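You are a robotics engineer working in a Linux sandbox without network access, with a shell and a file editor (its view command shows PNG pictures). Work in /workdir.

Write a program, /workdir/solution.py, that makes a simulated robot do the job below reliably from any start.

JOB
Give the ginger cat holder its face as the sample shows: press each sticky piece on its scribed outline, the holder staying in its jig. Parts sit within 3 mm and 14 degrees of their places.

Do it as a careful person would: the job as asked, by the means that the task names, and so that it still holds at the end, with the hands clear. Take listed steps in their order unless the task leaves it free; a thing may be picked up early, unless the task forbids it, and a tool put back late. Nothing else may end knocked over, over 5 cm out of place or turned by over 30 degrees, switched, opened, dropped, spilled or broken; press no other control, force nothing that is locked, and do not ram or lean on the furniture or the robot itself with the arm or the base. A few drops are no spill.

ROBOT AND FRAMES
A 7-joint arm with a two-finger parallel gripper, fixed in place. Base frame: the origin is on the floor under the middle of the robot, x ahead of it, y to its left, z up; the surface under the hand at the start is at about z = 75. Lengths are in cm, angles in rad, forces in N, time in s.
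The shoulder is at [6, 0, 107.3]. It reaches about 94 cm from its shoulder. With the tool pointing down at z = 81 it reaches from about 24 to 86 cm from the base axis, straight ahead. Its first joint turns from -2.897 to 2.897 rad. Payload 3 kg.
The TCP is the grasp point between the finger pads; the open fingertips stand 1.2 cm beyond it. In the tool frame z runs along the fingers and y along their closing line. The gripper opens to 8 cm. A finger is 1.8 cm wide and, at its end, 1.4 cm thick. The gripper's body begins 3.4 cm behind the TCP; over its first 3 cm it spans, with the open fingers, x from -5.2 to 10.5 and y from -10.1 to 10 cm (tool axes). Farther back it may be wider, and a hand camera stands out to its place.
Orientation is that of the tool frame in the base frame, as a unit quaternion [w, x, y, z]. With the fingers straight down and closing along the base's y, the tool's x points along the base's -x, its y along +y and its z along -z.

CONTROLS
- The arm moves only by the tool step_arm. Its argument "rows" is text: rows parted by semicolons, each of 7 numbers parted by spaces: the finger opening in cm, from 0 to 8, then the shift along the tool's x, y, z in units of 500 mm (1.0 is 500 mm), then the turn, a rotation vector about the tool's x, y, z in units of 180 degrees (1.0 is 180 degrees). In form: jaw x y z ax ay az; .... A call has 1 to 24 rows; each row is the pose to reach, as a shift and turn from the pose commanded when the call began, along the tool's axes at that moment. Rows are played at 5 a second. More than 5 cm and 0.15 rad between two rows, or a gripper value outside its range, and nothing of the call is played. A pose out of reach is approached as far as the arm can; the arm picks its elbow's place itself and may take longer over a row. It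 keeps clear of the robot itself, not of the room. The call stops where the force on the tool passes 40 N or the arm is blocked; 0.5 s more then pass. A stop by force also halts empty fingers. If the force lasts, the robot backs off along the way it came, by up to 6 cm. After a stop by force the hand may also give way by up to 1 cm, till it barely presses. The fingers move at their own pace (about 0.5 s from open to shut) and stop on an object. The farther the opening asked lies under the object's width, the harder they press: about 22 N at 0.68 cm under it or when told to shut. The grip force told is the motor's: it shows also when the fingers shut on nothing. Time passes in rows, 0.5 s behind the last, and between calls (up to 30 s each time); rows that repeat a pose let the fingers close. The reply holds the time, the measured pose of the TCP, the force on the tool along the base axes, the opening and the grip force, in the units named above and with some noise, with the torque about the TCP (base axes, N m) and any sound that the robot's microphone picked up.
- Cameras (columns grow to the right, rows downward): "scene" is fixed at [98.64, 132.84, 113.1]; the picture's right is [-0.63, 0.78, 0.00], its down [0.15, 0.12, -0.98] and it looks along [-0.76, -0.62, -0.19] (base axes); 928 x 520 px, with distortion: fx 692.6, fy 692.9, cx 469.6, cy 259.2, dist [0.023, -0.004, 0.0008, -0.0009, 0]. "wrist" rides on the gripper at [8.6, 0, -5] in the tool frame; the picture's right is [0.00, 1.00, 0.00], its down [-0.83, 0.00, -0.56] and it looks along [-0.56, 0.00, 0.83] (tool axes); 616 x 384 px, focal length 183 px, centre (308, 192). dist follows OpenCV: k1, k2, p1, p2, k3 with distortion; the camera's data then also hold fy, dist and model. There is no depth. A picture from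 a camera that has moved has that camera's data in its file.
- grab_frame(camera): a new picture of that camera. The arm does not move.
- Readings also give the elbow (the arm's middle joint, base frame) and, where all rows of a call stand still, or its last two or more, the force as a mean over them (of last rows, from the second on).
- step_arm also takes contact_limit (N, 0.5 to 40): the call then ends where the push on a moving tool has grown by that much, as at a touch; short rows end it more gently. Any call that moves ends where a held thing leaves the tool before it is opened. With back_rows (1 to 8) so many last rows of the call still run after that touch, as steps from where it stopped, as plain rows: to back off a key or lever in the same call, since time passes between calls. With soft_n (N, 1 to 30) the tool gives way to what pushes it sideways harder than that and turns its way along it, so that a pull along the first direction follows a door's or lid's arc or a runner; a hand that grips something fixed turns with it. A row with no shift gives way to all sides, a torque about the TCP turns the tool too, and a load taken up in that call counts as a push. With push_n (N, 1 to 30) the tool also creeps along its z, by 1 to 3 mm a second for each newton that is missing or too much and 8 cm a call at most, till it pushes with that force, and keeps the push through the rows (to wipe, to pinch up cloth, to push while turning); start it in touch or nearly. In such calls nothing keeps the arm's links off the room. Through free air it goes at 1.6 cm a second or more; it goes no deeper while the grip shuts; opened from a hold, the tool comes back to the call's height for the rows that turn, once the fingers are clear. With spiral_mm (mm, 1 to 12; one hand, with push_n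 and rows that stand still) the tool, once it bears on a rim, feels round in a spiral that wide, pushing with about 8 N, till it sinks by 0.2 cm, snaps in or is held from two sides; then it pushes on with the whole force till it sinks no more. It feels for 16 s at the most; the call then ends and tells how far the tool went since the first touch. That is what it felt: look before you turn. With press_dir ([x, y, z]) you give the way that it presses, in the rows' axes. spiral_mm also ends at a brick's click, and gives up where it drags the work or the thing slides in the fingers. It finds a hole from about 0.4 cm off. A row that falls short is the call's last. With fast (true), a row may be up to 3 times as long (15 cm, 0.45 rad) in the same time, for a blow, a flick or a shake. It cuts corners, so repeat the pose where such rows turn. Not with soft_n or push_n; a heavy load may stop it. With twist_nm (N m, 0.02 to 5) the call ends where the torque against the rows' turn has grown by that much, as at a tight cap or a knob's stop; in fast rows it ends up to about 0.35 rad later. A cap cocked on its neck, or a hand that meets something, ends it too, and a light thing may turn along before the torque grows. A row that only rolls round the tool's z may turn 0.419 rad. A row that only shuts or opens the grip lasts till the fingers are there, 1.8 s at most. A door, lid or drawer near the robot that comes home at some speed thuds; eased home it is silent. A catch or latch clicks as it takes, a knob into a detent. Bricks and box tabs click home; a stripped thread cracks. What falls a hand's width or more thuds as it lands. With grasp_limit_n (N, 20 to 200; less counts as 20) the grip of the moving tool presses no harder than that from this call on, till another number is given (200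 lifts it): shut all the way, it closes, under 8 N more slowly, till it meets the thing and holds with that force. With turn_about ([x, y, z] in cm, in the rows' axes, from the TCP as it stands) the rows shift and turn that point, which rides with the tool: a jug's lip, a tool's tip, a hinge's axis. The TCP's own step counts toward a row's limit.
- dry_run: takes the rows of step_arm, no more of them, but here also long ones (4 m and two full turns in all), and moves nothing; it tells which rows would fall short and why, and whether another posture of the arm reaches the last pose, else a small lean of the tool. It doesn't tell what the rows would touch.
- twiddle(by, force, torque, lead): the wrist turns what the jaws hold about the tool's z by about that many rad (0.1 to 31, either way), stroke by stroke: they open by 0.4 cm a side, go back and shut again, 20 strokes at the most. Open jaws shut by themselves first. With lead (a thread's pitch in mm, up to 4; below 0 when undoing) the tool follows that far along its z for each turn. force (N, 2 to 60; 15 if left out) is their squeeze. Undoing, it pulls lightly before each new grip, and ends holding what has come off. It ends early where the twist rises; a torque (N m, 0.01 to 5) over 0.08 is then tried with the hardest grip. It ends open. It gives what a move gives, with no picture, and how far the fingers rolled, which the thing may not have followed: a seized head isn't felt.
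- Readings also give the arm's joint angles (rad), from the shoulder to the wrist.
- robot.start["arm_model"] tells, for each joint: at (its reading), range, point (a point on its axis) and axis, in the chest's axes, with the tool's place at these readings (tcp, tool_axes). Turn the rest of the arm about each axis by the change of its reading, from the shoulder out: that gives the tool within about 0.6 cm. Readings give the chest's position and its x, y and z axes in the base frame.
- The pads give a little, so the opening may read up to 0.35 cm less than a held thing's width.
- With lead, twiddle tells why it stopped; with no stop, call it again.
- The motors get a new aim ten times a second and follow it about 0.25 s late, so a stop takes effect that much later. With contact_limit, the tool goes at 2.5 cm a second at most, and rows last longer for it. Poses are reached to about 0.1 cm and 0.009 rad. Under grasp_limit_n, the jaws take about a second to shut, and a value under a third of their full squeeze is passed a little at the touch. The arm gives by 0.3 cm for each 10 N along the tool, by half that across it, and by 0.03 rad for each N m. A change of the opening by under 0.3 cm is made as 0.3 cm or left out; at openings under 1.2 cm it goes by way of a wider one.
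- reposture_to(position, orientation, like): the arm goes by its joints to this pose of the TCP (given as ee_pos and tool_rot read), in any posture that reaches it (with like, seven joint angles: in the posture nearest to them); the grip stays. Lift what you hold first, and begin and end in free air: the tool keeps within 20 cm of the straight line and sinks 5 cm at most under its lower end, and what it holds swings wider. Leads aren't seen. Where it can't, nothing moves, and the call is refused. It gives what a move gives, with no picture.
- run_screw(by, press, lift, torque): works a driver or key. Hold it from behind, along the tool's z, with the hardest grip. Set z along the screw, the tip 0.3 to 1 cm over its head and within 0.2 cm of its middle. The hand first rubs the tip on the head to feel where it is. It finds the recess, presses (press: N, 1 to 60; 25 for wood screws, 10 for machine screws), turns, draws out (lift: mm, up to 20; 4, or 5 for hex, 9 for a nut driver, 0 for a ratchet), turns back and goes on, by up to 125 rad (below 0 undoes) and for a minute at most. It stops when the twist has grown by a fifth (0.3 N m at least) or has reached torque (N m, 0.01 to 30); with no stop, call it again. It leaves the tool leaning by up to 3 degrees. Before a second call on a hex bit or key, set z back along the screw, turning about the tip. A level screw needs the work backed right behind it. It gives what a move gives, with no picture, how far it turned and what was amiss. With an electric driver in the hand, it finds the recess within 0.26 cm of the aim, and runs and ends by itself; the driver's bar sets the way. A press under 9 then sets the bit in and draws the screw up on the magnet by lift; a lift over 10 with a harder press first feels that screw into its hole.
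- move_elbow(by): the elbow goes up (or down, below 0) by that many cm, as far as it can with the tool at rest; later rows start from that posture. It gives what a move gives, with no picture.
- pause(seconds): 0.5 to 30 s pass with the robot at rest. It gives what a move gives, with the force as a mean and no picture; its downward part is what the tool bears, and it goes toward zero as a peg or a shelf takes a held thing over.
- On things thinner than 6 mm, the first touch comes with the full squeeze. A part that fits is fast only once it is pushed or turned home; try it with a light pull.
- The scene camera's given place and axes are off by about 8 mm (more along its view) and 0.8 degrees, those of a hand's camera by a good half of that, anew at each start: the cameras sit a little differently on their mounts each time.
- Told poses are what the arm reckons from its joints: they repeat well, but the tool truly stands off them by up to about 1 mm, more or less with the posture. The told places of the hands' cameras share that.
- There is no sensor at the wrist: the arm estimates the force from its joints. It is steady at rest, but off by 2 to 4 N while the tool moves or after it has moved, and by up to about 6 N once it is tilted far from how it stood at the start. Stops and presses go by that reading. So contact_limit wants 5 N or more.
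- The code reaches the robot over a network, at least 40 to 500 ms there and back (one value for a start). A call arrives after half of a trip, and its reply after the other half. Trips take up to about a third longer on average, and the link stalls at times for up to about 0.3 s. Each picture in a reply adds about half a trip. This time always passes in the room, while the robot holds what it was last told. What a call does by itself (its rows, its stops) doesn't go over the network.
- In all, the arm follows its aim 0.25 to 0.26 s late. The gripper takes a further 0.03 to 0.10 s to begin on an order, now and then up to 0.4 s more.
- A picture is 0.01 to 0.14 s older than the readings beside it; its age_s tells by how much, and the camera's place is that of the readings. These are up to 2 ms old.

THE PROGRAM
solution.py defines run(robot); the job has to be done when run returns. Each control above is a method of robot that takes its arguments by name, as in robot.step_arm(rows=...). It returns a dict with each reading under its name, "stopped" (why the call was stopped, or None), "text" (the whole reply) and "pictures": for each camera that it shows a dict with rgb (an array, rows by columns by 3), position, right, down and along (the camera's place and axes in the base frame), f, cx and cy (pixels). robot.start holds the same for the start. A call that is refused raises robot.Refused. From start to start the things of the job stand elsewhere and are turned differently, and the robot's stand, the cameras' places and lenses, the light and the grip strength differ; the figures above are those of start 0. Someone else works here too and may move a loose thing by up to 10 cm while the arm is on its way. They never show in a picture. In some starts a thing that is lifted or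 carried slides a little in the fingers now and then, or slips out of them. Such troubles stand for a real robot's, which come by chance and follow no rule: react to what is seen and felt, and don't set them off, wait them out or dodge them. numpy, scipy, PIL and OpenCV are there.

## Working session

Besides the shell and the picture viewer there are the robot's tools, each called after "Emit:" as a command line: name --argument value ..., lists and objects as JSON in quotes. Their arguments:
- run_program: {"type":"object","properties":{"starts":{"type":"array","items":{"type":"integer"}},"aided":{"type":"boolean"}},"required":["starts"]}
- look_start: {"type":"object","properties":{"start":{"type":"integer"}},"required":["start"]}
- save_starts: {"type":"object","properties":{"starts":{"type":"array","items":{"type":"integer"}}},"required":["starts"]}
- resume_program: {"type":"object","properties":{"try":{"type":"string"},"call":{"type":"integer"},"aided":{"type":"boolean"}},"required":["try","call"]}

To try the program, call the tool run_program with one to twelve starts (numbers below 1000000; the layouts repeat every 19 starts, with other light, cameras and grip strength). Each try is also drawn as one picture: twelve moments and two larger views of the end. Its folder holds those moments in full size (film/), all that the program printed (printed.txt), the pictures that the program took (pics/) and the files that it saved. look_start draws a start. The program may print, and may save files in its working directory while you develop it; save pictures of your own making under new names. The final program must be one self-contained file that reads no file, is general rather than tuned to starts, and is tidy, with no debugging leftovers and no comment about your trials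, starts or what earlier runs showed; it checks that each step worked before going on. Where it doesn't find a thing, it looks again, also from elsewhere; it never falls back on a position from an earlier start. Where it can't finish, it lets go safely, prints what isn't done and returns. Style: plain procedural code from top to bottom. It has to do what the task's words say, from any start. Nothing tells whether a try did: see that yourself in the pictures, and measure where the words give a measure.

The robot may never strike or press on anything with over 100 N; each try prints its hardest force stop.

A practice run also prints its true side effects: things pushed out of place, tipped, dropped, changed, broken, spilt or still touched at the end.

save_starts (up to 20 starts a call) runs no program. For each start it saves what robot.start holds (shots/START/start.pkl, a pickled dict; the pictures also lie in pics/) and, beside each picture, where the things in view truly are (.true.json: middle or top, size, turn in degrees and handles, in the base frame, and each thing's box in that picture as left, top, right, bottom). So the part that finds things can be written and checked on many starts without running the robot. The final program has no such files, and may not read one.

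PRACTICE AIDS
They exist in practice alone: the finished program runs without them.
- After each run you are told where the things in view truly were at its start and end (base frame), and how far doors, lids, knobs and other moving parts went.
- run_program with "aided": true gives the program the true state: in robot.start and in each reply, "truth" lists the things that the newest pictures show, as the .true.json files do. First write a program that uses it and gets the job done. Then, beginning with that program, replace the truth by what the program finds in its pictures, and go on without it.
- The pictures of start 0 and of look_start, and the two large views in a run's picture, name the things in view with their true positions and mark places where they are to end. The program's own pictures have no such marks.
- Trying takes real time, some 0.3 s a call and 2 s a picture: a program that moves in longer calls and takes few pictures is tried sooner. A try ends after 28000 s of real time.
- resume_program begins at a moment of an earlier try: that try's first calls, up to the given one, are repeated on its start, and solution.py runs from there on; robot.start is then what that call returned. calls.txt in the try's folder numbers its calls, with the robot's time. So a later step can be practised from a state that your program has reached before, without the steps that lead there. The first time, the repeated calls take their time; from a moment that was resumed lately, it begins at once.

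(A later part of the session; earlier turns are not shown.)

Emit:
run_program --starts '[12,14,15,16,17,18,7,1,2,13]' --aided true

```text
start 12: the program ran to its end; ended at 549 s after 397 calls; force stops 1, the hardest at 40 N; side effects: none; picture: runs/018_start12/film.png
truly, at the start (base frame, cm): nose patch middle [33.4, 65.1, 76.6], turned -1.0 degrees; eye patch middle [29.8, 65.3, 76.6], turned -1.0 degrees; eye patch middle [37.0, 65.2, 76.6], turned -1.0 degrees; ear patch middle [31.5, 60.6, 76.6], turned -1.0 degrees; ear patch middle [36.3, 60.5, 76.6], turned -1.0 degrees; cream whisker middle [29.6, 55.1, 76.6], turned 89.0 degrees; cream whisker middle [33.2, 55.0, 76.6], turned 89.0 degrees; cream whisker middle [36.8, 55.0, 76.6], turned 89.0 degrees; cream whisker middle [40.4, 54.9, 76.6], turned 89.0 degrees
truly, at the end (base frame, cm): nose patch middle [17.2, 54.5, 76.4], turned 0.0 degrees; eye patch middle [15.5, 56.7, 76.4], turned 12.0 degrees; eye patch middle [19.1, 56.5, 76.4], turned 0.0 degrees; ear patch middle [21.3, 58.6, 76.4], turned -13.0 degrees; ear patch middle [13.3, 58.7, 76.4], turned 14.0 degrees; cream whisker middle [14.5, 53.1, 76.4], turned -166.0 degrees; cream whisker middle [31.2, 55.1, 75.7], turned 90.0 degrees; cream whisker middle [14.3, 54.8, 76.4], turned 172.0 degrees; cream whisker middle [20.1, 53.0, 76.4], turned 167.0 degrees; sample middle [2.8, 54.9, 79.9], turned 2.0 degrees; ginger cat holder middle [17.3, 55.9, 76.0], turned 0.0 degrees; steel jig plate middle [17.2, 56.0, 75.5], turned 0.0 degrees; pattern sheet middle [5.4, 68.8, 75.0], its own corners [[5.1, 75.2, 75.2], [-0.7, 70.6, 75.0], [5.8, 62.3, 75.0], [11.6, 66.9, 75.0]], 100% lying open; memo pad middle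 [4.4, 68.8, 75.4], turned -134.0 degrees; leather patch middle [20.4, 68.7, 75.6], turned -165.0 degrees; leather patch middle [20.5, 68.7, 75.4], turned -164.0 degrees
STOP 50 stopped in row 4: the force on the tool passed its limit at 
Not done: upper right whisker
wall 875 {'search_pieces': 32, 'measure_piece': 32, 'pick': 15, 'lay': 3, 'press': 8, 'track_holder': 0}
errors 0.11 0.22 0.02 0.15 0.10 0.26 0.09 0.11

start 14: the program ran to its end; ended at 251 s after 150 calls; force stops 0; side effects: none; picture: runs/018_start14/film.png
truly, at the start (base frame, cm): nose patch middle [27.6, 74.3, 76.6], turned 3.0 degrees; eye patch middle [24.0, 74.2, 76.6], turned 3.0 degrees; eye patch middle [31.2, 74.6, 76.6], turned 3.0 degrees; ear patch middle [26.1, 69.7, 76.6], turned 3.0 degrees; ear patch middle [30.9, 70.0, 76.6], turned 3.0 degrees; cream whisker middle [24.6, 64.0, 76.6], turned 93.0 degrees; cream whisker middle [28.2, 64.2, 76.6], turned 93.0 degrees; cream whisker middle [31.8, 64.4, 76.6], turned 93.0 degrees; cream whisker middle [35.4, 64.6, 76.6], turned 93.0 degrees; sample middle [-1.2, 65.1, 79.9], turned 0.0 degrees; rivet press lever middle [-28.4, 82.8, 103.9], turned to -0.0 degrees (shut 0.0, open 55.0); rivet press ram middle [-25.0, 79.0, 89.5], slid to -0.0 (shut 0.0, open 2.6); brown whisker middle [-10.5, 69.4, 75.6], turned 164.0 degrees; brown cat holder middle [-13.0, 69.4, 75.3], turned -174.0 degrees; nylon mallet middle [-36.3, 74.3, 77.0], turned 89.0 degrees
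truly, at the end (base frame, cm): nose patch middle [12.4, 64.6, 76.4], turned 0.0 degrees; eye patch middle [10.5, 66.6, 76.4], turned -3.0 degrees; eye patch middle [31.2, 74.7, 76.6], turned 3.0 degrees; ear patch middle [8.3, 68.7, 76.4], turned 15.0 degrees; ear patch middle [16.1, 68.7, 76.4], turned -13.0 degrees; cream whisker middle [9.5, 63.1, 76.4], turned -165.0 degrees; cream whisker middle [9.3, 64.8, 76.4], turned 170.0 degrees; cream whisker middle [31.8, 64.5, 76.6], turned 93.0 degrees; cream whisker middle [35.4, 64.7, 76.6], turned 93.0 degrees; patch rest middle [29.7, 69.0, 75.7], turned 3.0 degrees; leather patch middle [15.5, 78.7, 75.4], turned -164.0 degrees; leather patch middle [15.4, 78.7, 75.6], turned -165.0 degrees; leather patch middle [15.5, 78.7, 75.2], turned -163.0 degrees; leather patch middle [15.1, 78.8, 75.3], turned -166.0 degrees; leather patch middle [15.2, 78.7, 75.1], turned -165.0 degrees; steel jig plate middle [12.2, 66.0, 75.5], turned 0.0 degrees
truly, parts that move: rivet press lever turns from 0 (shut) to 55 (open) degrees: -0 at the start, -0 to -0 on the way, -0 at the end; rivet press ram slides from 0 (shut) to 26 (open) mm: -0 at the start, -0 to -0 on the way, -0 at the end
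DEV real time cap
wall 1807 {'search_pieces': 2, 'measure_piece': 8, 'pick': 7, 'lay': 1, 'press': 6, 'track_holder': 0}
errors 0.37 0.11 0.19 0.13 0.46 0.22

start 15: the program ran to its end; ended at 918 s after 619 calls; force stops 0; side effects: none; picture: runs/018_start15/film.png
truly, at the start (base frame, cm): nose patch middle [18.3, 65.9, 76.6], turned -5.0 degrees; eye patch middle [14.8, 66.3, 76.6], turned -5.0 degrees; eye patch middle [21.9, 65.7, 76.6], turned -5.0 degrees; ear patch middle [16.2, 61.6, 76.6], turned -5.0 degrees; ear patch middle [21.0, 61.2, 76.6], turned -5.0 degrees; cream whisker middle [13.9, 56.1, 76.6], turned 85.0 degrees; cream whisker middle [17.5, 55.8, 76.6], turned 85.0 degrees; cream whisker middle [21.1, 55.5, 76.6], turned 85.0 degrees; cream whisker middle [24.7, 55.2, 76.6], turned 85.0 degrees; patch rest middle [19.7, 60.3, 75.7], turned -5.0 degrees; ginger cat holder middle [2.2, 55.9, 76.0], turned 0.0 degrees; steel jig plate middle [2.2, 56.0, 75.5], turned 0.0 degrees
truly, at the end (base frame, cm): nose patch middle [2.1, 54.5, 76.4], turned -1.0 degrees; eye patch middle [4.0, 56.6, 76.4], turned -1.0 degrees; eye patch middle [0.4, 56.6, 76.4], turned 0.0 degrees; ear patch middle [-1.7, 58.8, 76.4], turned 13.0 degrees; ear patch middle [2.9, 59.9, 75.9], turned 5.0 degrees; cream whisker middle [11.4, 56.8, 75.1], turned 93.0 degrees; cream whisker middle [-0.5, 53.1, 76.4], turned -166.0 degrees; cream whisker middle [-0.7, 54.7, 76.4], turned 169.0 degrees; cream whisker middle [5.0, 53.1, 76.4], turned 166.0 degrees; sample middle [-11.1, 56.9, 79.9], turned 13.0 degrees; ginger cat holder middle [2.2, 56.0, 76.0], turned 0.0 degrees; steel jig plate middle [2.2, 56.0, 75.5], turned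 0.0 degrees; pattern sheet middle [-9.6, 68.8, 75.0], its own corners [[-9.9, 75.2, 75.2], [-15.7, 70.6, 75.0], [-9.2, 62.3, 75.0], [-3.4, 66.9, 75.0]], 100% lying open; memo pad middle [-10.6, 68.8, 75.4], turned -134.0 degrees; leather patch middle [5.4, 68.7, 75.6], turned -165.0 degrees; leather patch middle [5.5, 68.7, 75.4], turned -163.0 degrees
Not done: right ear, upper right whisker
wall 1495 {'search_pieces': 57, 'measure_piece': 42, 'pick': 29, 'lay': 4, 'press': 7, 'track_holder': 0}
errors 0.13 0.28 0.15 0.46 0.35 0.21 0.21

start 16: the program ran to its end; ended at 914 s after 499 calls; force stops 0; side effects: none; picture: runs/018_start16/film.png
truly, at the start (base frame, cm): nose patch middle [18.7, 75.3, 76.6], turned -2.0 degrees; eye patch middle [15.1, 75.5, 76.6], turned -2.0 degrees; eye patch middle [22.3, 75.2, 76.6], turned -2.0 degrees; ear patch middle [16.7, 70.8, 76.6], turned -2.0 degrees; ear patch middle [21.5, 70.6, 76.6], turned -2.0 degrees; cream whisker middle [14.7, 65.3, 76.6], turned 88.0 degrees; cream whisker middle [18.3, 65.1, 76.6], turned 88.0 degrees; cream whisker middle [21.9, 65.0, 76.6], turned 88.0 degrees; cream whisker middle [25.5, 64.9, 76.6], turned 88.0 degrees; ginger cat holder middle [2.2, 65.9, 76.0], turned 0.0 degrees; steel jig plate middle [2.2, 66.0, 75.5], turned 0.0 degrees; sample middle [-11.2, 65.2, 79.9], turned 0.0 degrees; patch rest middle [20.3, 69.7, 75.7], turned -2.0 degrees
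truly, at the end (base frame, cm): nose patch middle [2.1, 64.5, 76.4], turned 0.0 degrees; eye patch middle [0.3, 66.6, 76.4], turned -3.0 degrees; eye patch middle [4.0, 66.6, 76.4], turned 6.0 degrees; ear patch middle [-1.8, 68.6, 76.4], turned 14.0 degrees; ear patch middle [12.3, 69.2, 75.1], turned -35.0 degrees; cream whisker middle [-0.7, 63.1, 76.4], turned -166.0 degrees; cream whisker middle [-0.9, 64.7, 76.4], turned 170.0 degrees; cream whisker middle [10.4, 63.3, 75.2], turned -5.0 degrees; cream whisker middle [5.0, 63.1, 76.4], turned 166.0 degrees; patch rest middle [20.2, 69.5, 75.7], turned -2.0 degrees; leather patch middle [5.6, 78.7, 75.4], turned -164.0 degrees; leather patch middle [5.4, 78.7, 75.6], turned -165.0 degrees; leather patch middle [5.6, 78.7, 75.2], turned -163.0 degrees; leather patch middle [5.2, 78.8, 75.3], turned -166.0 degrees; ginger cat holder middle [2.1, 65.9, 76.0], turned 0.0 degrees; steel jig plate middle [2.2, 66.0, 75.5], turned 0.0 degrees
DEV real time cap
wall 1801 {'search_pieces': 44, 'measure_piece': 37, 'pick': 22, 'lay': 3, 'press': 7, 'track_holder': 0}
errors 0.16 0.17 0.19 0.32 0.17 0.20 0.32

start 17: the program ran to its end; ended at 353 s after 205 calls; force stops 1, the hardest at 40 N; side effects: face nose is still touched; picture: runs/018_start17/film.png
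truly, at the start (base frame, cm): nose patch middle [33.7, 64.3, 76.6], turned -4.0 degrees; eye patch middle [30.1, 64.7, 76.6], turned -4.0 degrees; eye patch middle [37.3, 64.2, 76.6], turned -4.0 degrees; ear patch middle [31.6, 59.9, 76.6], turned -4.0 degrees; ear patch middle [36.4, 59.6, 76.6], turned -4.0 degrees; cream whisker middle [29.4, 54.5, 76.6], turned 86.0 degrees; cream whisker middle [33.0, 54.2, 76.6], turned 86.0 degrees; cream whisker middle [36.6, 54.0, 76.6], turned 86.0 degrees; cream whisker middle [40.2, 53.8, 76.6], turned 86.0 degrees
truly, at the end (base frame, cm): nose patch middle [21.3, 57.1, 76.9], turned -4.0 degrees; eye patch middle [27.1, 63.0, 75.1], turned -2.0 degrees; eye patch middle [15.3, 56.8, 76.4], turned 0.0 degrees; ear patch middle [31.8, 60.1, 76.6], turned -4.0 degrees; cream whisker middle [25.8, 54.2, 75.1], turned 93.0 degrees; cream whisker middle [14.3, 53.3, 76.4], turned -167.0 degrees; cream whisker middle [40.4, 53.9, 76.6], turned 86.0 degrees; ginger cat holder middle [17.2, 56.0, 76.0], turned -1.0 degrees; steel jig plate middle [17.2, 56.0, 75.5], turned 0.0 degrees; leather patch middle [20.4, 68.7, 75.6], turned -165.0 degrees; leather patch middle [20.6, 68.7, 75.4], turned -164.0 degrees; leather patch middle [20.6, 68.7, 75.2], turned -163.0 degrees; leather patch middle [20.2, 68.7, 75.1], turned -165.0 degrees; leather patch middle [20.2, 68.8, 75.3], turned -166.0 degrees; patch rest middle [35.3, 58.9, 75.7], turned -4.0 degrees; sample middle [4.0, 53.4, 79.9], turned 1.0 degrees
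STOP 118 stopped in row 2: the force on the tool passed its limit at 
DEV real time cap
wall 1824 {'search_pieces': 4, 'measure_piece': 16, 'pick': 15, 'lay': 3, 'press': 4, 'track_holder': 1}
errors 0.31 0.40 0.44 0.20

start 18: the program ran to its end; ended at 538 s after 372 calls; force stops 1, the hardest at 40 N; side effects: none; picture: runs/018_start18/film.png
truly, at the start (base frame, cm): nose patch middle [22.6, 70.6, 76.6], turned 6.0 degrees; eye patch middle [19.0, 70.2, 76.6], turned 6.0 degrees; eye patch middle [26.2, 71.0, 76.6], turned 6.0 degrees; ear patch middle [21.3, 65.8, 76.6], turned 6.0 degrees; ear patch middle [26.1, 66.4, 76.6], turned 6.0 degrees; cream whisker middle [20.1, 60.1, 76.6], turned 96.0 degrees; cream whisker middle [23.7, 60.5, 76.6], turned 96.0 degrees; cream whisker middle [27.3, 60.9, 76.6], turned 96.0 degrees; cream whisker middle [30.9, 61.3, 76.6], turned 96.0 degrees; ginger cat holder middle [7.2, 60.9, 76.0], turned 0.0 degrees; steel jig plate middle [7.2, 61.0, 75.5], turned 0.0 degrees; sample middle [-6.2, 60.2, 79.9], turned 0.0 degrees; patch rest middle [25.0, 65.2, 75.7], turned 6.0 degrees; leather patch middle [10.4, 73.7, 75.6], turned -165.0 degrees; leather patch middle [10.6, 73.7, 75.4], turned -164.0 degrees; leather patch middle [10.6, 73.7, 75.2], turned -163.0 degrees
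truly, at the end (base frame, cm): nose patch middle [13.0, 63.8, 75.9], turned 3.0 degrees; eye patch middle [5.3, 61.6, 76.4], turned 1.0 degrees; eye patch middle [8.9, 61.6, 76.4], turned 2.0 degrees; ear patch middle [3.3, 63.7, 76.4], turned 16.0 degrees; ear patch middle [11.1, 63.8, 76.4], turned -14.0 degrees; cream whisker middle [4.4, 58.1, 76.4], turned -165.0 degrees; cream whisker middle [4.2, 59.7, 76.4], turned 168.0 degrees; cream whisker middle [9.9, 58.1, 76.4], turned 166.0 degrees; sample middle [-6.5, 60.2, 79.9], turned 1.0 degrees; ginger cat holder middle [7.1, 60.9, 76.0], turned 0.0 degrees; steel jig plate middle [7.2, 61.1, 75.5], turned 0.0 degrees; memo pad middle [-5.6, 73.8, 75.4], turned -134.0 degrees; pattern sheet middle [-4.5, 73.8, 75.0], its own corners [[-4.9, 80.2, 75.2], [-10.7, 75.6, 75.0], [-4.2, 67.3, 75.0], [1.6, 71.9, 75.0]], 100% lying open; leather patch middle [10.4, 73.7, 75.6], turned -165.0 degrees; leather patch middle [10.2, 73.8, 75.3], turned -166.0 degrees; leather patch middle [10.6, 73.7, 75.4], turned -164.0 degrees
STOP 293 stopped in row 8: the held thing left the tool; the commande
STOP 336 stopped in row 1: the held thing left the tool; the commande
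STOP 371 stopped in row 15: the force on the tool passed its limit at
Stopped: the arm was stopped on its way
Not done: nose, upper right whisker
wall 1109 {'search_pieces': 26, 'measure_piece': 22, 'pick': 19, 'lay': 4, 'press': 7, 'track_holder': 0}
errors 0.37 0.06 0.20 0.33 0.25 0.13 0.01

start 7: the program ran to its end; ended at 647 s after 424 calls; force stops 0; side effects: none; picture: runs/018_start7/film.png
truly, at the start (base frame, cm): nose patch middle [63.3, 44.0, 76.6], turned -53.0 degrees; eye patch middle [61.2, 46.9, 76.6], turned -53.0 degrees; eye patch middle [65.5, 41.1, 76.6], turned -53.0 degrees; ear patch middle [58.6, 42.7, 76.6], turned -53.0 degrees; ear patch middle [61.5, 38.8, 76.6], turned -53.0 degrees; cream whisker middle [53.1, 40.8, 76.6], turned 37.0 degrees; cream whisker middle [55.2, 37.9, 76.6], turned 37.0 degrees; cream whisker middle [57.4, 35.0, 76.6], turned 37.0 degrees; cream whisker middle [59.5, 32.1, 76.6], turned 37.0 degrees
truly, at the end (base frame, cm): nose patch middle [43.8, 47.8, 76.4], turned -46.0 degrees; eye patch middle [43.9, 50.4, 76.4], turned -44.0 degrees; eye patch middle [54.1, 45.3, 75.1], turned -47.0 degrees; ear patch middle [49.3, 47.8, 76.4], turned -60.0 degrees; ear patch middle [44.0, 53.5, 76.4], turned -32.0 degrees; cream whisker middle [40.7, 48.8, 76.4], turned 148.0 degrees; cream whisker middle [41.8, 50.0, 76.4], turned 123.0 degrees; cream whisker middle [44.6, 44.8, 76.4], turned 123.0 degrees; cream whisker middle [45.8, 45.8, 76.4], turned -36.0 degrees; ginger cat holder middle [44.7, 48.7, 76.0], turned -46.0 degrees; steel jig plate middle [44.7, 48.7, 75.5], turned -45.0 degrees; leather patch middle [55.9, 55.4, 75.6], turned 150.0 degrees; leather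 patch middle [56.0, 55.3, 75.4], turned 151.0 degrees; leather patch middle [56.0, 55.3, 75.2], turned 152.0 degrees; leather patch middle [55.8, 55.5, 75.1], turned 150.0 degrees; leather patch middle [55.8, 55.6, 75.3], turned 149.0 degrees
DEV real time cap
wall 1802 {'search_pieces': 33, 'measure_piece': 21, 'pick': 21, 'lay': 6, 'press': 7, 'track_holder': 0}
errors 0.33 0.30 0.02 0.46 0.17 0.28 0.24

start 1: the program ran to its end; ended at 688 s after 373 calls; force stops 0; side effects: none; picture: runs/018_start1/film.png
truly, at the start (base frame, cm): nose patch middle [18.4, 74.1, 76.6], turned 3.0 degrees; eye patch middle [14.8, 74.0, 76.6], turned 3.0 degrees; eye patch middle [21.9, 74.4, 76.6], turned 3.0 degrees; ear patch middle [16.8, 69.5, 76.6], turned 3.0 degrees; ear patch middle [21.6, 69.8, 76.6], turned 3.0 degrees; cream whisker middle [15.4, 63.8, 76.6], turned 93.0 degrees; cream whisker middle [19.0, 64.0, 76.6], turned 93.0 degrees; cream whisker middle [22.6, 64.2, 76.6], turned 93.0 degrees; cream whisker middle [26.1, 64.4, 76.6], turned 93.0 degrees; patch rest middle [20.5, 68.7, 75.7], turned 3.0 degrees; ginger cat holder middle [2.2, 65.9, 76.0], turned 0.0 degrees; steel jig plate middle [2.2, 66.0, 75.5], turned 0.0 degrees
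truly, at the end (base frame, cm): nose patch middle [2.2, 64.6, 76.4], turned -1.0 degrees; eye patch middle [0.5, 66.7, 76.4], turned -3.0 degrees; eye patch middle [4.0, 66.6, 76.4], turned -2.0 degrees; ear patch middle [-1.6, 68.7, 76.4], turned 14.0 degrees; ear patch middle [6.2, 68.7, 76.4], turned -14.0 degrees; cream whisker middle [-0.6, 63.1, 76.4], turned -166.0 degrees; cream whisker middle [-0.7, 64.9, 76.4], turned 172.0 degrees; cream whisker middle [5.0, 63.1, 76.4], turned 165.0 degrees; cream whisker middle [20.2, 64.2, 75.7], turned 72.0 degrees; sample middle [-11.5, 65.2, 79.9], turned 1.0 degrees; ginger cat holder middle [2.2, 65.9, 76.0], turned 0.0 degrees; steel jig plate middle [2.2, 66.0, 75.5], turned 0.0 degrees; pattern sheet middle [-9.5, 78.8, 75.0], its own corners [[-9.9, 85.2, 75.2], [-15.7, 80.6, 75.0], [-9.2, 72.3, 75.0], [-3.4, 76.9, 75.0]], 100% lying open; memo pad middle [-10.6, 78.8, 75.4], turned -134.0 degrees; leather patch middle [5.4, 78.7, 75.6], turned -165.0 degrees; leather patch middle [5.6, 78.7, 75.4], turned -164.0 degrees
Not done: upper right whisker
wall 907 {'search_pieces': 30, 'measure_piece': 23, 'pick': 15, 'lay': 2, 'press': 8, 'track_holder': 0}
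errors 0.21 0.09 0.02 0.16 0.20 0.35 0.15 0.03

start 2: the program ran to its end; ended at 1139 s after 645 calls; force stops 1, the hardest at 40 N; side effects: none; picture: runs/018_start2/film.png
truly, at the start (base frame, cm): nose patch middle [18.6, 74.6, 76.6], turned -5.0 degrees; eye patch middle [15.0, 75.0, 76.6], turned -5.0 degrees; eye patch middle [22.2, 74.3, 76.6], turned -5.0 degrees; ear patch middle [16.4, 70.2, 76.6], turned -5.0 degrees; ear patch middle [21.2, 69.8, 76.6], turned -5.0 degrees; cream whisker middle [14.1, 64.8, 76.6], turned 85.0 degrees; cream whisker middle [17.7, 64.5, 76.6], turned 85.0 degrees; cream whisker middle [21.3, 64.2, 76.6], turned 85.0 degrees; cream whisker middle [24.9, 63.8, 76.6], turned 85.0 degrees
truly, at the end (base frame, cm): nose patch middle [2.2, 64.6, 76.4], turned 1.0 degrees; eye patch middle [0.5, 66.6, 76.4], turned 21.0 degrees; eye patch middle [11.2, 70.4, 75.1], turned -5.0 degrees; ear patch middle [1.4, 69.9, 75.9], turned 0.0 degrees; ear patch middle [-1.6, 68.7, 76.4], turned 15.0 degrees; cream whisker middle [-0.5, 63.2, 76.4], turned -165.0 degrees; cream whisker middle [9.8, 64.2, 75.1], turned 63.0 degrees; cream whisker middle [-0.7, 64.9, 76.4], turned 173.0 degrees; cream whisker middle [5.1, 63.3, 76.4], turned 166.0 degrees; sample middle [-12.3, 65.0, 79.9], turned 2.0 degrees; ginger cat holder middle [2.2, 66.0, 76.0], turned 1.0 degrees; steel jig plate middle [2.2, 66.0, 75.5], turned 0.0 degrees; pattern sheet middle [-9.5, 78.8, 75.0], its own corners [[-9.9, 85.2, 75.2], [-15.7, 80.6, 75.0], [-9.2, 72.3, 75.0], [-3.4, 76.9, 75.0]], 100% lying open; memo pad middle [-10.6, 78.8, 75.4], turned -134.0 degrees; leather patch middle [5.4, 78.7, 75.6], turned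 -165.0 degrees; leather patch middle [5.5, 78.7, 75.4], turned -163.0 degrees
STOP 72 stopped in row 8: the held thing left the tool; the commande
STOP 507 stopped in row 2: the force on the tool passed its limit at 
Not done: right ear, right eye, upper right whisker
wall 1507 {'search_pieces': 71, 'measure_piece': 35, 'pick': 27, 'lay': 7, 'press': 6, 'track_holder': 0}
errors 0.33 0.13 0.18 0.16 0.21 0.33

start 13: the program ran to its end; ended at 452 s after 236 calls; force stops 0; side effects: none; picture: runs/018_start13/film.png
truly, at the start (base frame, cm): nose patch middle [67.2, -13.2, 76.6], turned -93.0 degrees; eye patch middle [67.4, -9.6, 76.6], turned -93.0 degrees; eye patch middle [67.1, -16.8, 76.6], turned -93.0 degrees; ear patch middle [62.7, -11.2, 76.6], turned -93.0 degrees; ear patch middle [62.5, -16.0, 76.6], turned -93.0 degrees; cream whisker middle [57.3, -9.1, 76.6], turned -3.0 degrees; cream whisker middle [57.1, -12.7, 76.6], turned -3.0 degrees; cream whisker middle [56.9, -16.3, 76.6], turned -3.0 degrees; cream whisker middle [56.7, -19.9, 76.6], turned -3.0 degrees
truly, at the end (base frame, cm): nose patch middle [54.5, 2.7, 76.4], turned -90.0 degrees; eye patch middle [56.5, 4.5, 76.4], turned -109.0 degrees; eye patch middle [56.6, 0.9, 76.4], turned -82.0 degrees; ear patch middle [58.6, -1.4, 76.4], turned -104.0 degrees; ear patch middle [58.7, 6.6, 76.4], turned -75.0 degrees; cream whisker middle [53.0, 5.5, 76.4], turned 104.0 degrees; cream whisker middle [54.7, 5.7, 76.4], turned 81.0 degrees; cream whisker middle [53.0, -0.1, 76.4], turned 76.0 degrees; cream whisker middle [54.7, -0.1, 76.4], turned -77.0 degrees; ginger cat holder middle [55.8, 2.8, 76.0], turned -90.0 degrees; steel jig plate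 middle [56.0, 2.8, 75.5], turned -90.0 degrees; leather patch middle [68.7, -0.4, 75.6], turned 105.0 degrees; leather patch middle [68.7, -0.5, 75.4], turned 106.0 degrees; leather patch middle [68.8, -0.1, 75.3], turned 104.0 degrees; leather patch middle [68.7, -0.5, 75.2], turned 107.0 degrees; sample middle [55.1, 16.2, 79.9], turned -90.0 degrees
All nine pieces are pressed on their outlines.
wall 662 {'search_pieces': 5, 'measure_piece': 12, 'pick': 12, 'lay': 3, 'press': 9, 'track_holder': 0}
errors 0.58 0.25 0.19 0.17 0.19 0.62 0.54 0.19 0.23
```

```bash
cd /workdir && wc -l main.py && sed -n 1,330p main.py
```

```text
964 main.py
"""Gives the ginger cat holder its face.

The hand camera is calibrated on the holder's scribed outlines. Each piece is then found, laid on
its outline, checked, pressed on with the shut fingertips and checked again.

Lengths are in cm. The holder's frame has its origin in the holder's middle, +y towards the ears;
the sample's easel stands on its -x side. A piece's pose is (x, y, z of its underside, yaw). A hand
pose is (x, y, z, yaw, lean): yaw points to the camera's side, lean tips the hand over to that side.
"""
from collections import namedtuple

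import cv2
import numpy as np
from scipy.ndimage import uniform_filter1d
from scipy.optimize import least_squares, minimize
from scipy.spatial.transform import Rotation

DEG = np.pi / 180
UP = np.array([0, 0, 1.0, 0, 0])
CAMERA = np.array([8.6, 0, -5.0])   # the hand camera in the tool frame
EDGE = np.array([0.88, 0, 1.22])    # the fingertips' edge on the camera's side
FINGER = np.array([0.88, 1.4])      # half a finger's width, and its thickness
BODY = np.array([(-5.2, -1.8, -4.4), (-5.2, 1.8, -4.4)] + [(x, y, -3.4) for x in (7, 10.5) for y in (-2, 2)]
                + [(x, y, -3.4) for x in (-2.9, 2.9) for y in (-10.1, -6, 6, 10.1)])
WRIST = np.array([0, 0, -22.0])
WRIST_RANGE = 152 * DEG
SHOULDER = np.array([6.0, 0])
REACH = 78.0                        # from the shoulder to the wrist, seen from above
TABLE = 75.0
JIG_HEIGHT = 1.2                    # the holder's top over the table, until it has been felt
POST_RISE = 0.2                     # the rest's posts over the holder's top
THICK = 0.3
CARRY = 1.6                         # the height over the holder at which pieces are carried
LIMITS = (.77, .83, .9, 1.1)        # the share of the allowed error that is accepted, turn by turn
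PRESS_FORCE = 16.0
SPRING = 0.057                      # how far the arm gives for each newton of a press
SKEW = 0.3                          # how far it then gives outwards, for each cm upwards
SILHOUETTE = np.array([(-5.2, -4.25), (5.2, -4.25), (5.2, 2.5), (4.55, 4.3), (1.75, 2.5),
                       (-1.75, 2.5), (-4.55, 4.3), (-5.2, 2.5)])
SQUARE = np.array([(-1, -1), (1, -1), (1, 1), (-1, 1)])
JIG = SQUARE * (6.2, 5.4) + (0, .1)

# corners and radius: its face; period: the turn after which it looks alike; hue: log r/g, log b/g;
# squeeze and slack: the opening under its width that holds it, and over its width that frees it;
# post: the half sizes of the post it stands on; sink: how far the fingertips go below it there.
Kind = namedtuple('Kind', 'corners radius period hue squeeze slack post sink')
KINDS = {
    'ear': Kind([(-.766, -.4), (.766, -.4), (0, .8)], .095, 120 * DEG, (.38, .05), .3, .35, (.4, .4), .04),
    'nose': Kind([(-.395, .197), (0, -.394), (.395, .197)], .21, 120 * DEG, (.42, -.1), .3, .35, (.4, .4), 0),
    'eye': Kind([(0, 0)], .65, 5 * DEG, (-.22, -.55), .3, .35, (.4, .4), 0),
    'whisker': Kind([(-1.17, 0), (1.17, 0)], .225, 180 * DEG, None, .45, .24, (.8, .2), -.05),
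}

# twist: the hand's yaw less the piece's; ahead: how far the fingertips' edge lies past the piece's
# middle; sink: how far it lies below the piece's underside.
Grip = namedtuple('Grip', 'twist lean ahead sink', defaults=(0, 0, .88, 0))

# The outlines, from the far side to the near one. The grips keep the hand off the easel and the other
# pieces; spot is where the piece is pressed, from its middle.
Slot = namedtuple('Slot', 'name kind x y turn grip spot', defaults=(Grip(), (0, 0)))
FACE = [
    Slot('left ear', 'ear', -3.9, 2.59, 14 * DEG, Grip(lean=20 * DEG, ahead=.35)),
    Slot('left eye', 'eye', -1.8, .69, 0, Grip(twist=-15 * DEG)),
    Slot('lower left whisker', 'whisker', -2.8, -2.815, 14 * DEG),
    Slot('upper left whisker', 'whisker', -3, -1.115, -10 * DEG, Grip(lean=20 * DEG, ahead=-.85), (0, .2)),
    Slot('nose', 'nose', 0, -1.28, 0),
    Slot('right ear', 'ear', 3.9, 2.59, -14 * DEG),
    Slot('right eye', 'eye', 1.8, .69, 0, Grip(twist=15 * DEG)),
    Slot('lower right whisker', 'whisker', 2.8, -2.815, -14 * DEG),
    Slot('upper right whisker', 'whisker', 3, -1.115, -170 * DEG, Grip(ahead=-.85), (-.7, -.25)),
]

# Camera places in the holder's frame: x, y, height over the holder, the hand's yaw.
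CALIBRATION_VIEWS = [(-2, 0, 16, -170 * DEG), (0, -4, 15, -90 * DEG), (6, -3, 13, -50 * DEG),
                     (7, 4, 15, 40 * DEG), (4, 0, 11.5, 0)]
CLOSE_VIEW = (7.8, 0, 8.5, 0)
FACE_VIEWS = [(0, -2.5, 13, -90 * DEG), (3, 0, 12, 0)]
SEARCH_PLACES = [(15, 0), (15, 11), (15, -11), (3, 0), (27, 0), (2, -12), (2, 12)]


class Trouble(Exception):
    """The job can't be carried on."""


# ---------------------------------------------------------------- geometry

def rot2(angle):
    return np.array([[np.cos(angle), -np.sin(angle)], [np.sin(angle), np.cos(angle)]])


def wrap(angle, period=2 * np.pi):
    return (angle + period / 2) % period - period / 2


def ramp(value, zero, one):
    return np.clip((value - zero) / (one - zero), 0, 1)


def at_height(xy, z):
    return np.concatenate([xy, np.broadcast_to(z, xy.shape[:-1])[..., None]], -1)


def plane_grid(centre, z, half, step, yaw=0.0):
    ticks = np.arange(-round(half / step), round(half / step) + 1) * step
    return at_height(np.stack(np.meshgrid(ticks, ticks), -1) @ rot2(yaw).T + centre[:2], z)


def rim(kind, step=0.05):
    """Points round a piece's edge, and the outward normals there."""
    corners, radius = np.array(KINDS[kind].corners, float), KINDS[kind].radius
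    headings = np.linspace(0, 2 * np.pi, 721) + 1e-3
    normals = np.c_[np.cos(headings), np.sin(headings)]
    points = corners[(normals @ corners.T).argmax(1)] + radius * normals
    length = np.r_[0, np.cumsum(np.linalg.norm(np.diff(points, axis=0), axis=1))]
    even = np.arange(0, length[-1], step)
    return [np.column_stack([np.interp(even, length, v) for v in a.T]) for a in (points, normals)]


RIMS = {kind: rim(kind) for kind in KINDS}


def rim_at(kind, pose):
    points, normals = (a @ rot2(pose[3]).T for a in RIMS[kind])
    return points + pose[:2], normals


def turned_towards(pose, yaw, period):
    """The pose that looks the same and whose yaw is nearest to a given one."""
    return np.append(pose[:3], yaw + wrap(pose[3] - yaw, period))


def hand_axes(yaw, lean=0.0):
    return Rotation.from_euler('ZXY', [yaw, np.pi, -lean]).as_matrix()


def hand_with(point, tool_point, yaw, lean=0.0):
    """The hand pose that brings a point of the tool to a point in the room."""
    return np.array([*(point - hand_axes(yaw, lean) @ tool_point), yaw, lean])


def bearing(place):
    return np.arctan2(place[1] - SHOULDER[1], place[0] - SHOULDER[0])


def easy_yaw(hand):
    """The yaw in the middle of the wrist's range at this place."""
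    return bearing(hand) + 225 * DEG


def within_reach(hand):
    """A hand pose, drawn in towards the shoulder if need be."""
    out = (hand[:3] + hand_axes(*hand[3:]) @ WRIST)[:2] - SHOULDER
    return hand - np.append(out * max(0, 1 - REACH / np.linalg.norm(out)), [0, 0, 0])


def from_holder(state, xy):
    return state['holder'][:2] + np.asarray(xy) @ rot2(state['holder'][2]).T


def to_holder(state, xy):
    return (xy[..., :2] - state['holder'][:2]) @ rot2(state['holder'][2])


def place_of(state, slot):
    xy = from_holder(state, state['outlines'][FACE.index(slot)])
    return np.array([*xy, state['top'], state['holder'][2] + slot.turn])


def offset_from(state, slot, piece):
    """How far a piece lies off its outline, in the holder's frame: x, y and turn."""
    miss = piece - place_of(state, slot)
    return np.append(miss[:2] @ rot2(state['holder'][2]), wrap(miss[3]))


def error(offset):
    """An offset as a share of what the job allows."""
    return max(np.linalg.norm(offset[:2]) / .3, abs(offset[2]) / (14 * DEG))


def mounted(state):
    """The kinds and poses of the pieces that lie on their outlines."""
    return [(slot.kind, place_of(state, slot) + [*rot2(state['holder'][2]) @ offset[:2], 0, offset[2]])
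            for slot, offset in state['lying'].items()]


def is_among(pose, others):
    return any(np.linalg.norm(pose[:2] - other[:2]) < .7 for other in others)


def is_mounted(state, kind, pose):
    return is_among(pose, [at for other, at in mounted(state) if (other == 'whisker') == (kind == 'whisker')])


def over_holder(state, pose):
    return cv2.pointPolygonTest(np.float32(SILHOUETTE), tuple(map(float, to_holder(state, pose))), False) > 0


def over_jig(state, pose):
    return np.abs(to_holder(state, pose)).max() < 7


def on_post(state, pose):
    return pose[2] > state['top'] - .25 and not over_jig(state, pose)


def hits_easel(state, hand):
    points = hand[:3] + BODY @ hand_axes(*hand[3:]).T
    x, y = to_holder(state, points).T
    return np.any((x < -7.8) & (y < 4.5) & (points[:, 2] - state['top'] < np.minimum(1.36 * y + 6.6, 9)))


# ---------------------------------------------------------------- pictures

def project(pic, points):
    d = points - pic['position']
    z = np.maximum(d @ pic['along'], 1e-3)
    x, y = d @ pic['right'] / z, d @ pic['down'] / z
    if 'dist' in pic:
        k1, k2, p1, p2, k3 = pic['dist']
        r = np.minimum(x * x + y * y, 1.5)
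        gain = 1 + k1 * r + k2 * r * r + k3 * r ** 3
        x, y = (x * gain + 2 * p1 * x * y + p2 * (r + 2 * x * x),
                y * gain + 2 * p2 * x * y + p1 * (r + 2 * y * y))
    return np.stack([pic['cx'] + pic['f'] * x, pic['cy'] + pic.get('fy', pic['f']) * y], -1)


def at_pixels(image, uv):
    uv = np.clip(uv - 0.5, -9, 4000).astype(np.float32)
    return cv2.remap(image, uv[..., 0], uv[..., 1], cv2.INTER_LINEAR)


def sample(pic, image, points):
    """An image's values at a two-dimensional array of points in the room."""
    return at_pixels(image, project(pic, points))


def remounted(pic, mount):
    """The picture with its camera shifted and turned by the mount's error."""
    axes = np.column_stack([pic['right'], pic['down'], pic['along']])
    right, down, along = (axes @ Rotation.from_rotvec(mount[3:]).as_matrix()).T
    return dict(pic, position=pic['position'] + axes @ mount[:3], right=right, down=down, along=along)


def climb(score, steps):
    """The offsets from zero at which a score is highest."""
    simplex = np.vstack([np.zeros(len(steps)), np.diag(steps)])
    return minimize(lambda v: -score(v), simplex[0], method='Nelder-Mead',
                    options=dict(initial_simplex=simplex, xatol=1e-3, fatol=1e-3)).x


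def peaks(score, count, apart):
    score = score.copy()
    for _ in range(count):
        row, column = np.unravel_index(score.argmax(), score.shape)
        yield score[row, column], (row, column)
        cv2.circle(score, (int(column), int(row)), apart, -9, -1)


# ---------------------------------------------------------------- seeing the holder

def ginger(rgb):
    r, g, b = np.moveaxis(rgb.astype(np.float32) + 4, -1, 0)
    return ramp(b / r, .45, .32) * ramp(g / r, .72, .62) * ramp(g / r, .25, .33) * ramp(r, 35, 60)


def ginger_spots(pic, z):
    grid = plane_grid(np.zeros(2), z, 88, 0.4)
    score = cv2.blur(sample(pic, ginger(pic['rgb']), grid), (17, 17))
    return [grid[at][:2] for value, at in peaks(score, 3, 25) if value > 0.1]


def match_silhouette(pic, near, z, half):
    """The best match of the holder's shape: its score and its x, y and yaw."""
    step = 0.2
    grid = plane_grid(near, z, half, step)
    image = sample(pic, ginger(pic['rgb']), grid)
    matches = []
    for yaw in np.arange(0, 360, 4) * DEG:
        mask = np.zeros((81, 81), np.float32)
        cv2.fillPoly(mask, [np.int32((SILHOUETTE @ rot2(yaw).T / step + 40) * 16)], 1, shift=4)
        band = cv2.dilate(mask, cv2.getStructuringElement(cv2.MORPH_ELLIPSE, (13, 13))) - mask
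        score, at = next(peaks(cv2.filter2D(image, -1, mask / mask.sum() - band / band.sum()), 1, 1))
        matches.append((score, np.array([*grid[at][:2], yaw])))
    return max(matches, key=lambda match: match[0])


def marks(pic):
    """Thin dark lines on ginger ground, and that ground."""
    smooth = cv2.GaussianBlur(pic['rgb'], (0, 0), .6)
    closed = cv2.morphologyEx(smooth, cv2.MORPH_CLOSE, np.ones((5, 5), np.uint8))
    depth = np.log(closed[..., 0] + np.float32(8)) - np.log(smooth[..., 0] + np.float32(8))
    ground = cv2.erode(ginger(closed), np.ones((3, 3), np.uint8))
    return np.minimum(depth, .2) * ground, ground


def find_outline(pic, dark, kind, near, z, yaw, reach):
    """The pixel at which the middle of a scribed outline shows."""
    step, half = .03, 56
    points, normals = RIMS[kind]
    stencil = np.zeros((2 * half + 1, 2 * half + 1), np.float32)
    cv2.polylines(stencil, [np.int32(((points - .05 * normals) / step + half) * 16)], True, 1, shift=4)
    stencil = cv2.GaussianBlur(stencil, (0, 0), 1.8) - cv2.GaussianBlur(stencil, (0, 0), 4.4)
    image = sample(pic, dark, plane_grid(near, z, half * step + reach, step, yaw))
    score = cv2.matchTemplate(image, stencil, cv2.TM_CCORR)
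    score = cv2.resize(score, None, fx=5, fy=5, interpolation=cv2.INTER_CUBIC)
    shift = (np.array(cv2.minMaxLoc(score)[3]) - (len(score) - 1) / 2) * step / 5
    return project(pic, at_height(near + rot2(yaw) @ shift, z))


def calibrate(state, pics):
    """Fits the camera's mount, the outlines and the holder's pose to views of the bare holder."""
    top, nominal = state['top'], np.array([(slot.x, slot.y) for slot in FACE])
    pics = [pic['raw'] for pic in pics]
    darks = [marks(pic)[0] for pic in pics]
    poses = [match_silhouette(pic, state['holder'], top, 10)[1] for pic in pics]
    guesses = [nominal @ rot2(pose[2]).T + pose[:2] for pose in poses]
    mount, outlines, yaw = np.zeros(6), guesses[-1], poses[-1][2]
    for reach in (.55, .3, .15):
        seen = np.array([[find_outline(remounted(pic, mount), dark, slot.kind, xy, top, yaw + slot.turn, reach)
                          for slot, xy in zip(FACE, guess)] for pic, dark, guess in zip(pics, darks, guesses)])

        def misses(v):
            points = at_height(v[6:].reshape(-1, 2), top)
            pixels = np.array([project(remounted(pic, v[:6]), points) for pic in pics])
            return np.r_[(pixels - seen).ravel(), .6 * v[:3], 30 * v[3:6]]

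        fit = least_squares(misses, np.r_[mount, outlines.ravel()], loss='soft_l1', f_scale=.4)
        mount, outlines = fit.x[:6], fit.x[6:].reshape(-1, 2)
        guesses = [outlines] * len(pics)
        yaw = np.angle(np.vdot((nominal - nominal.mean(0)) @ [1, 1j], outlines @ [1, 1j]))
```

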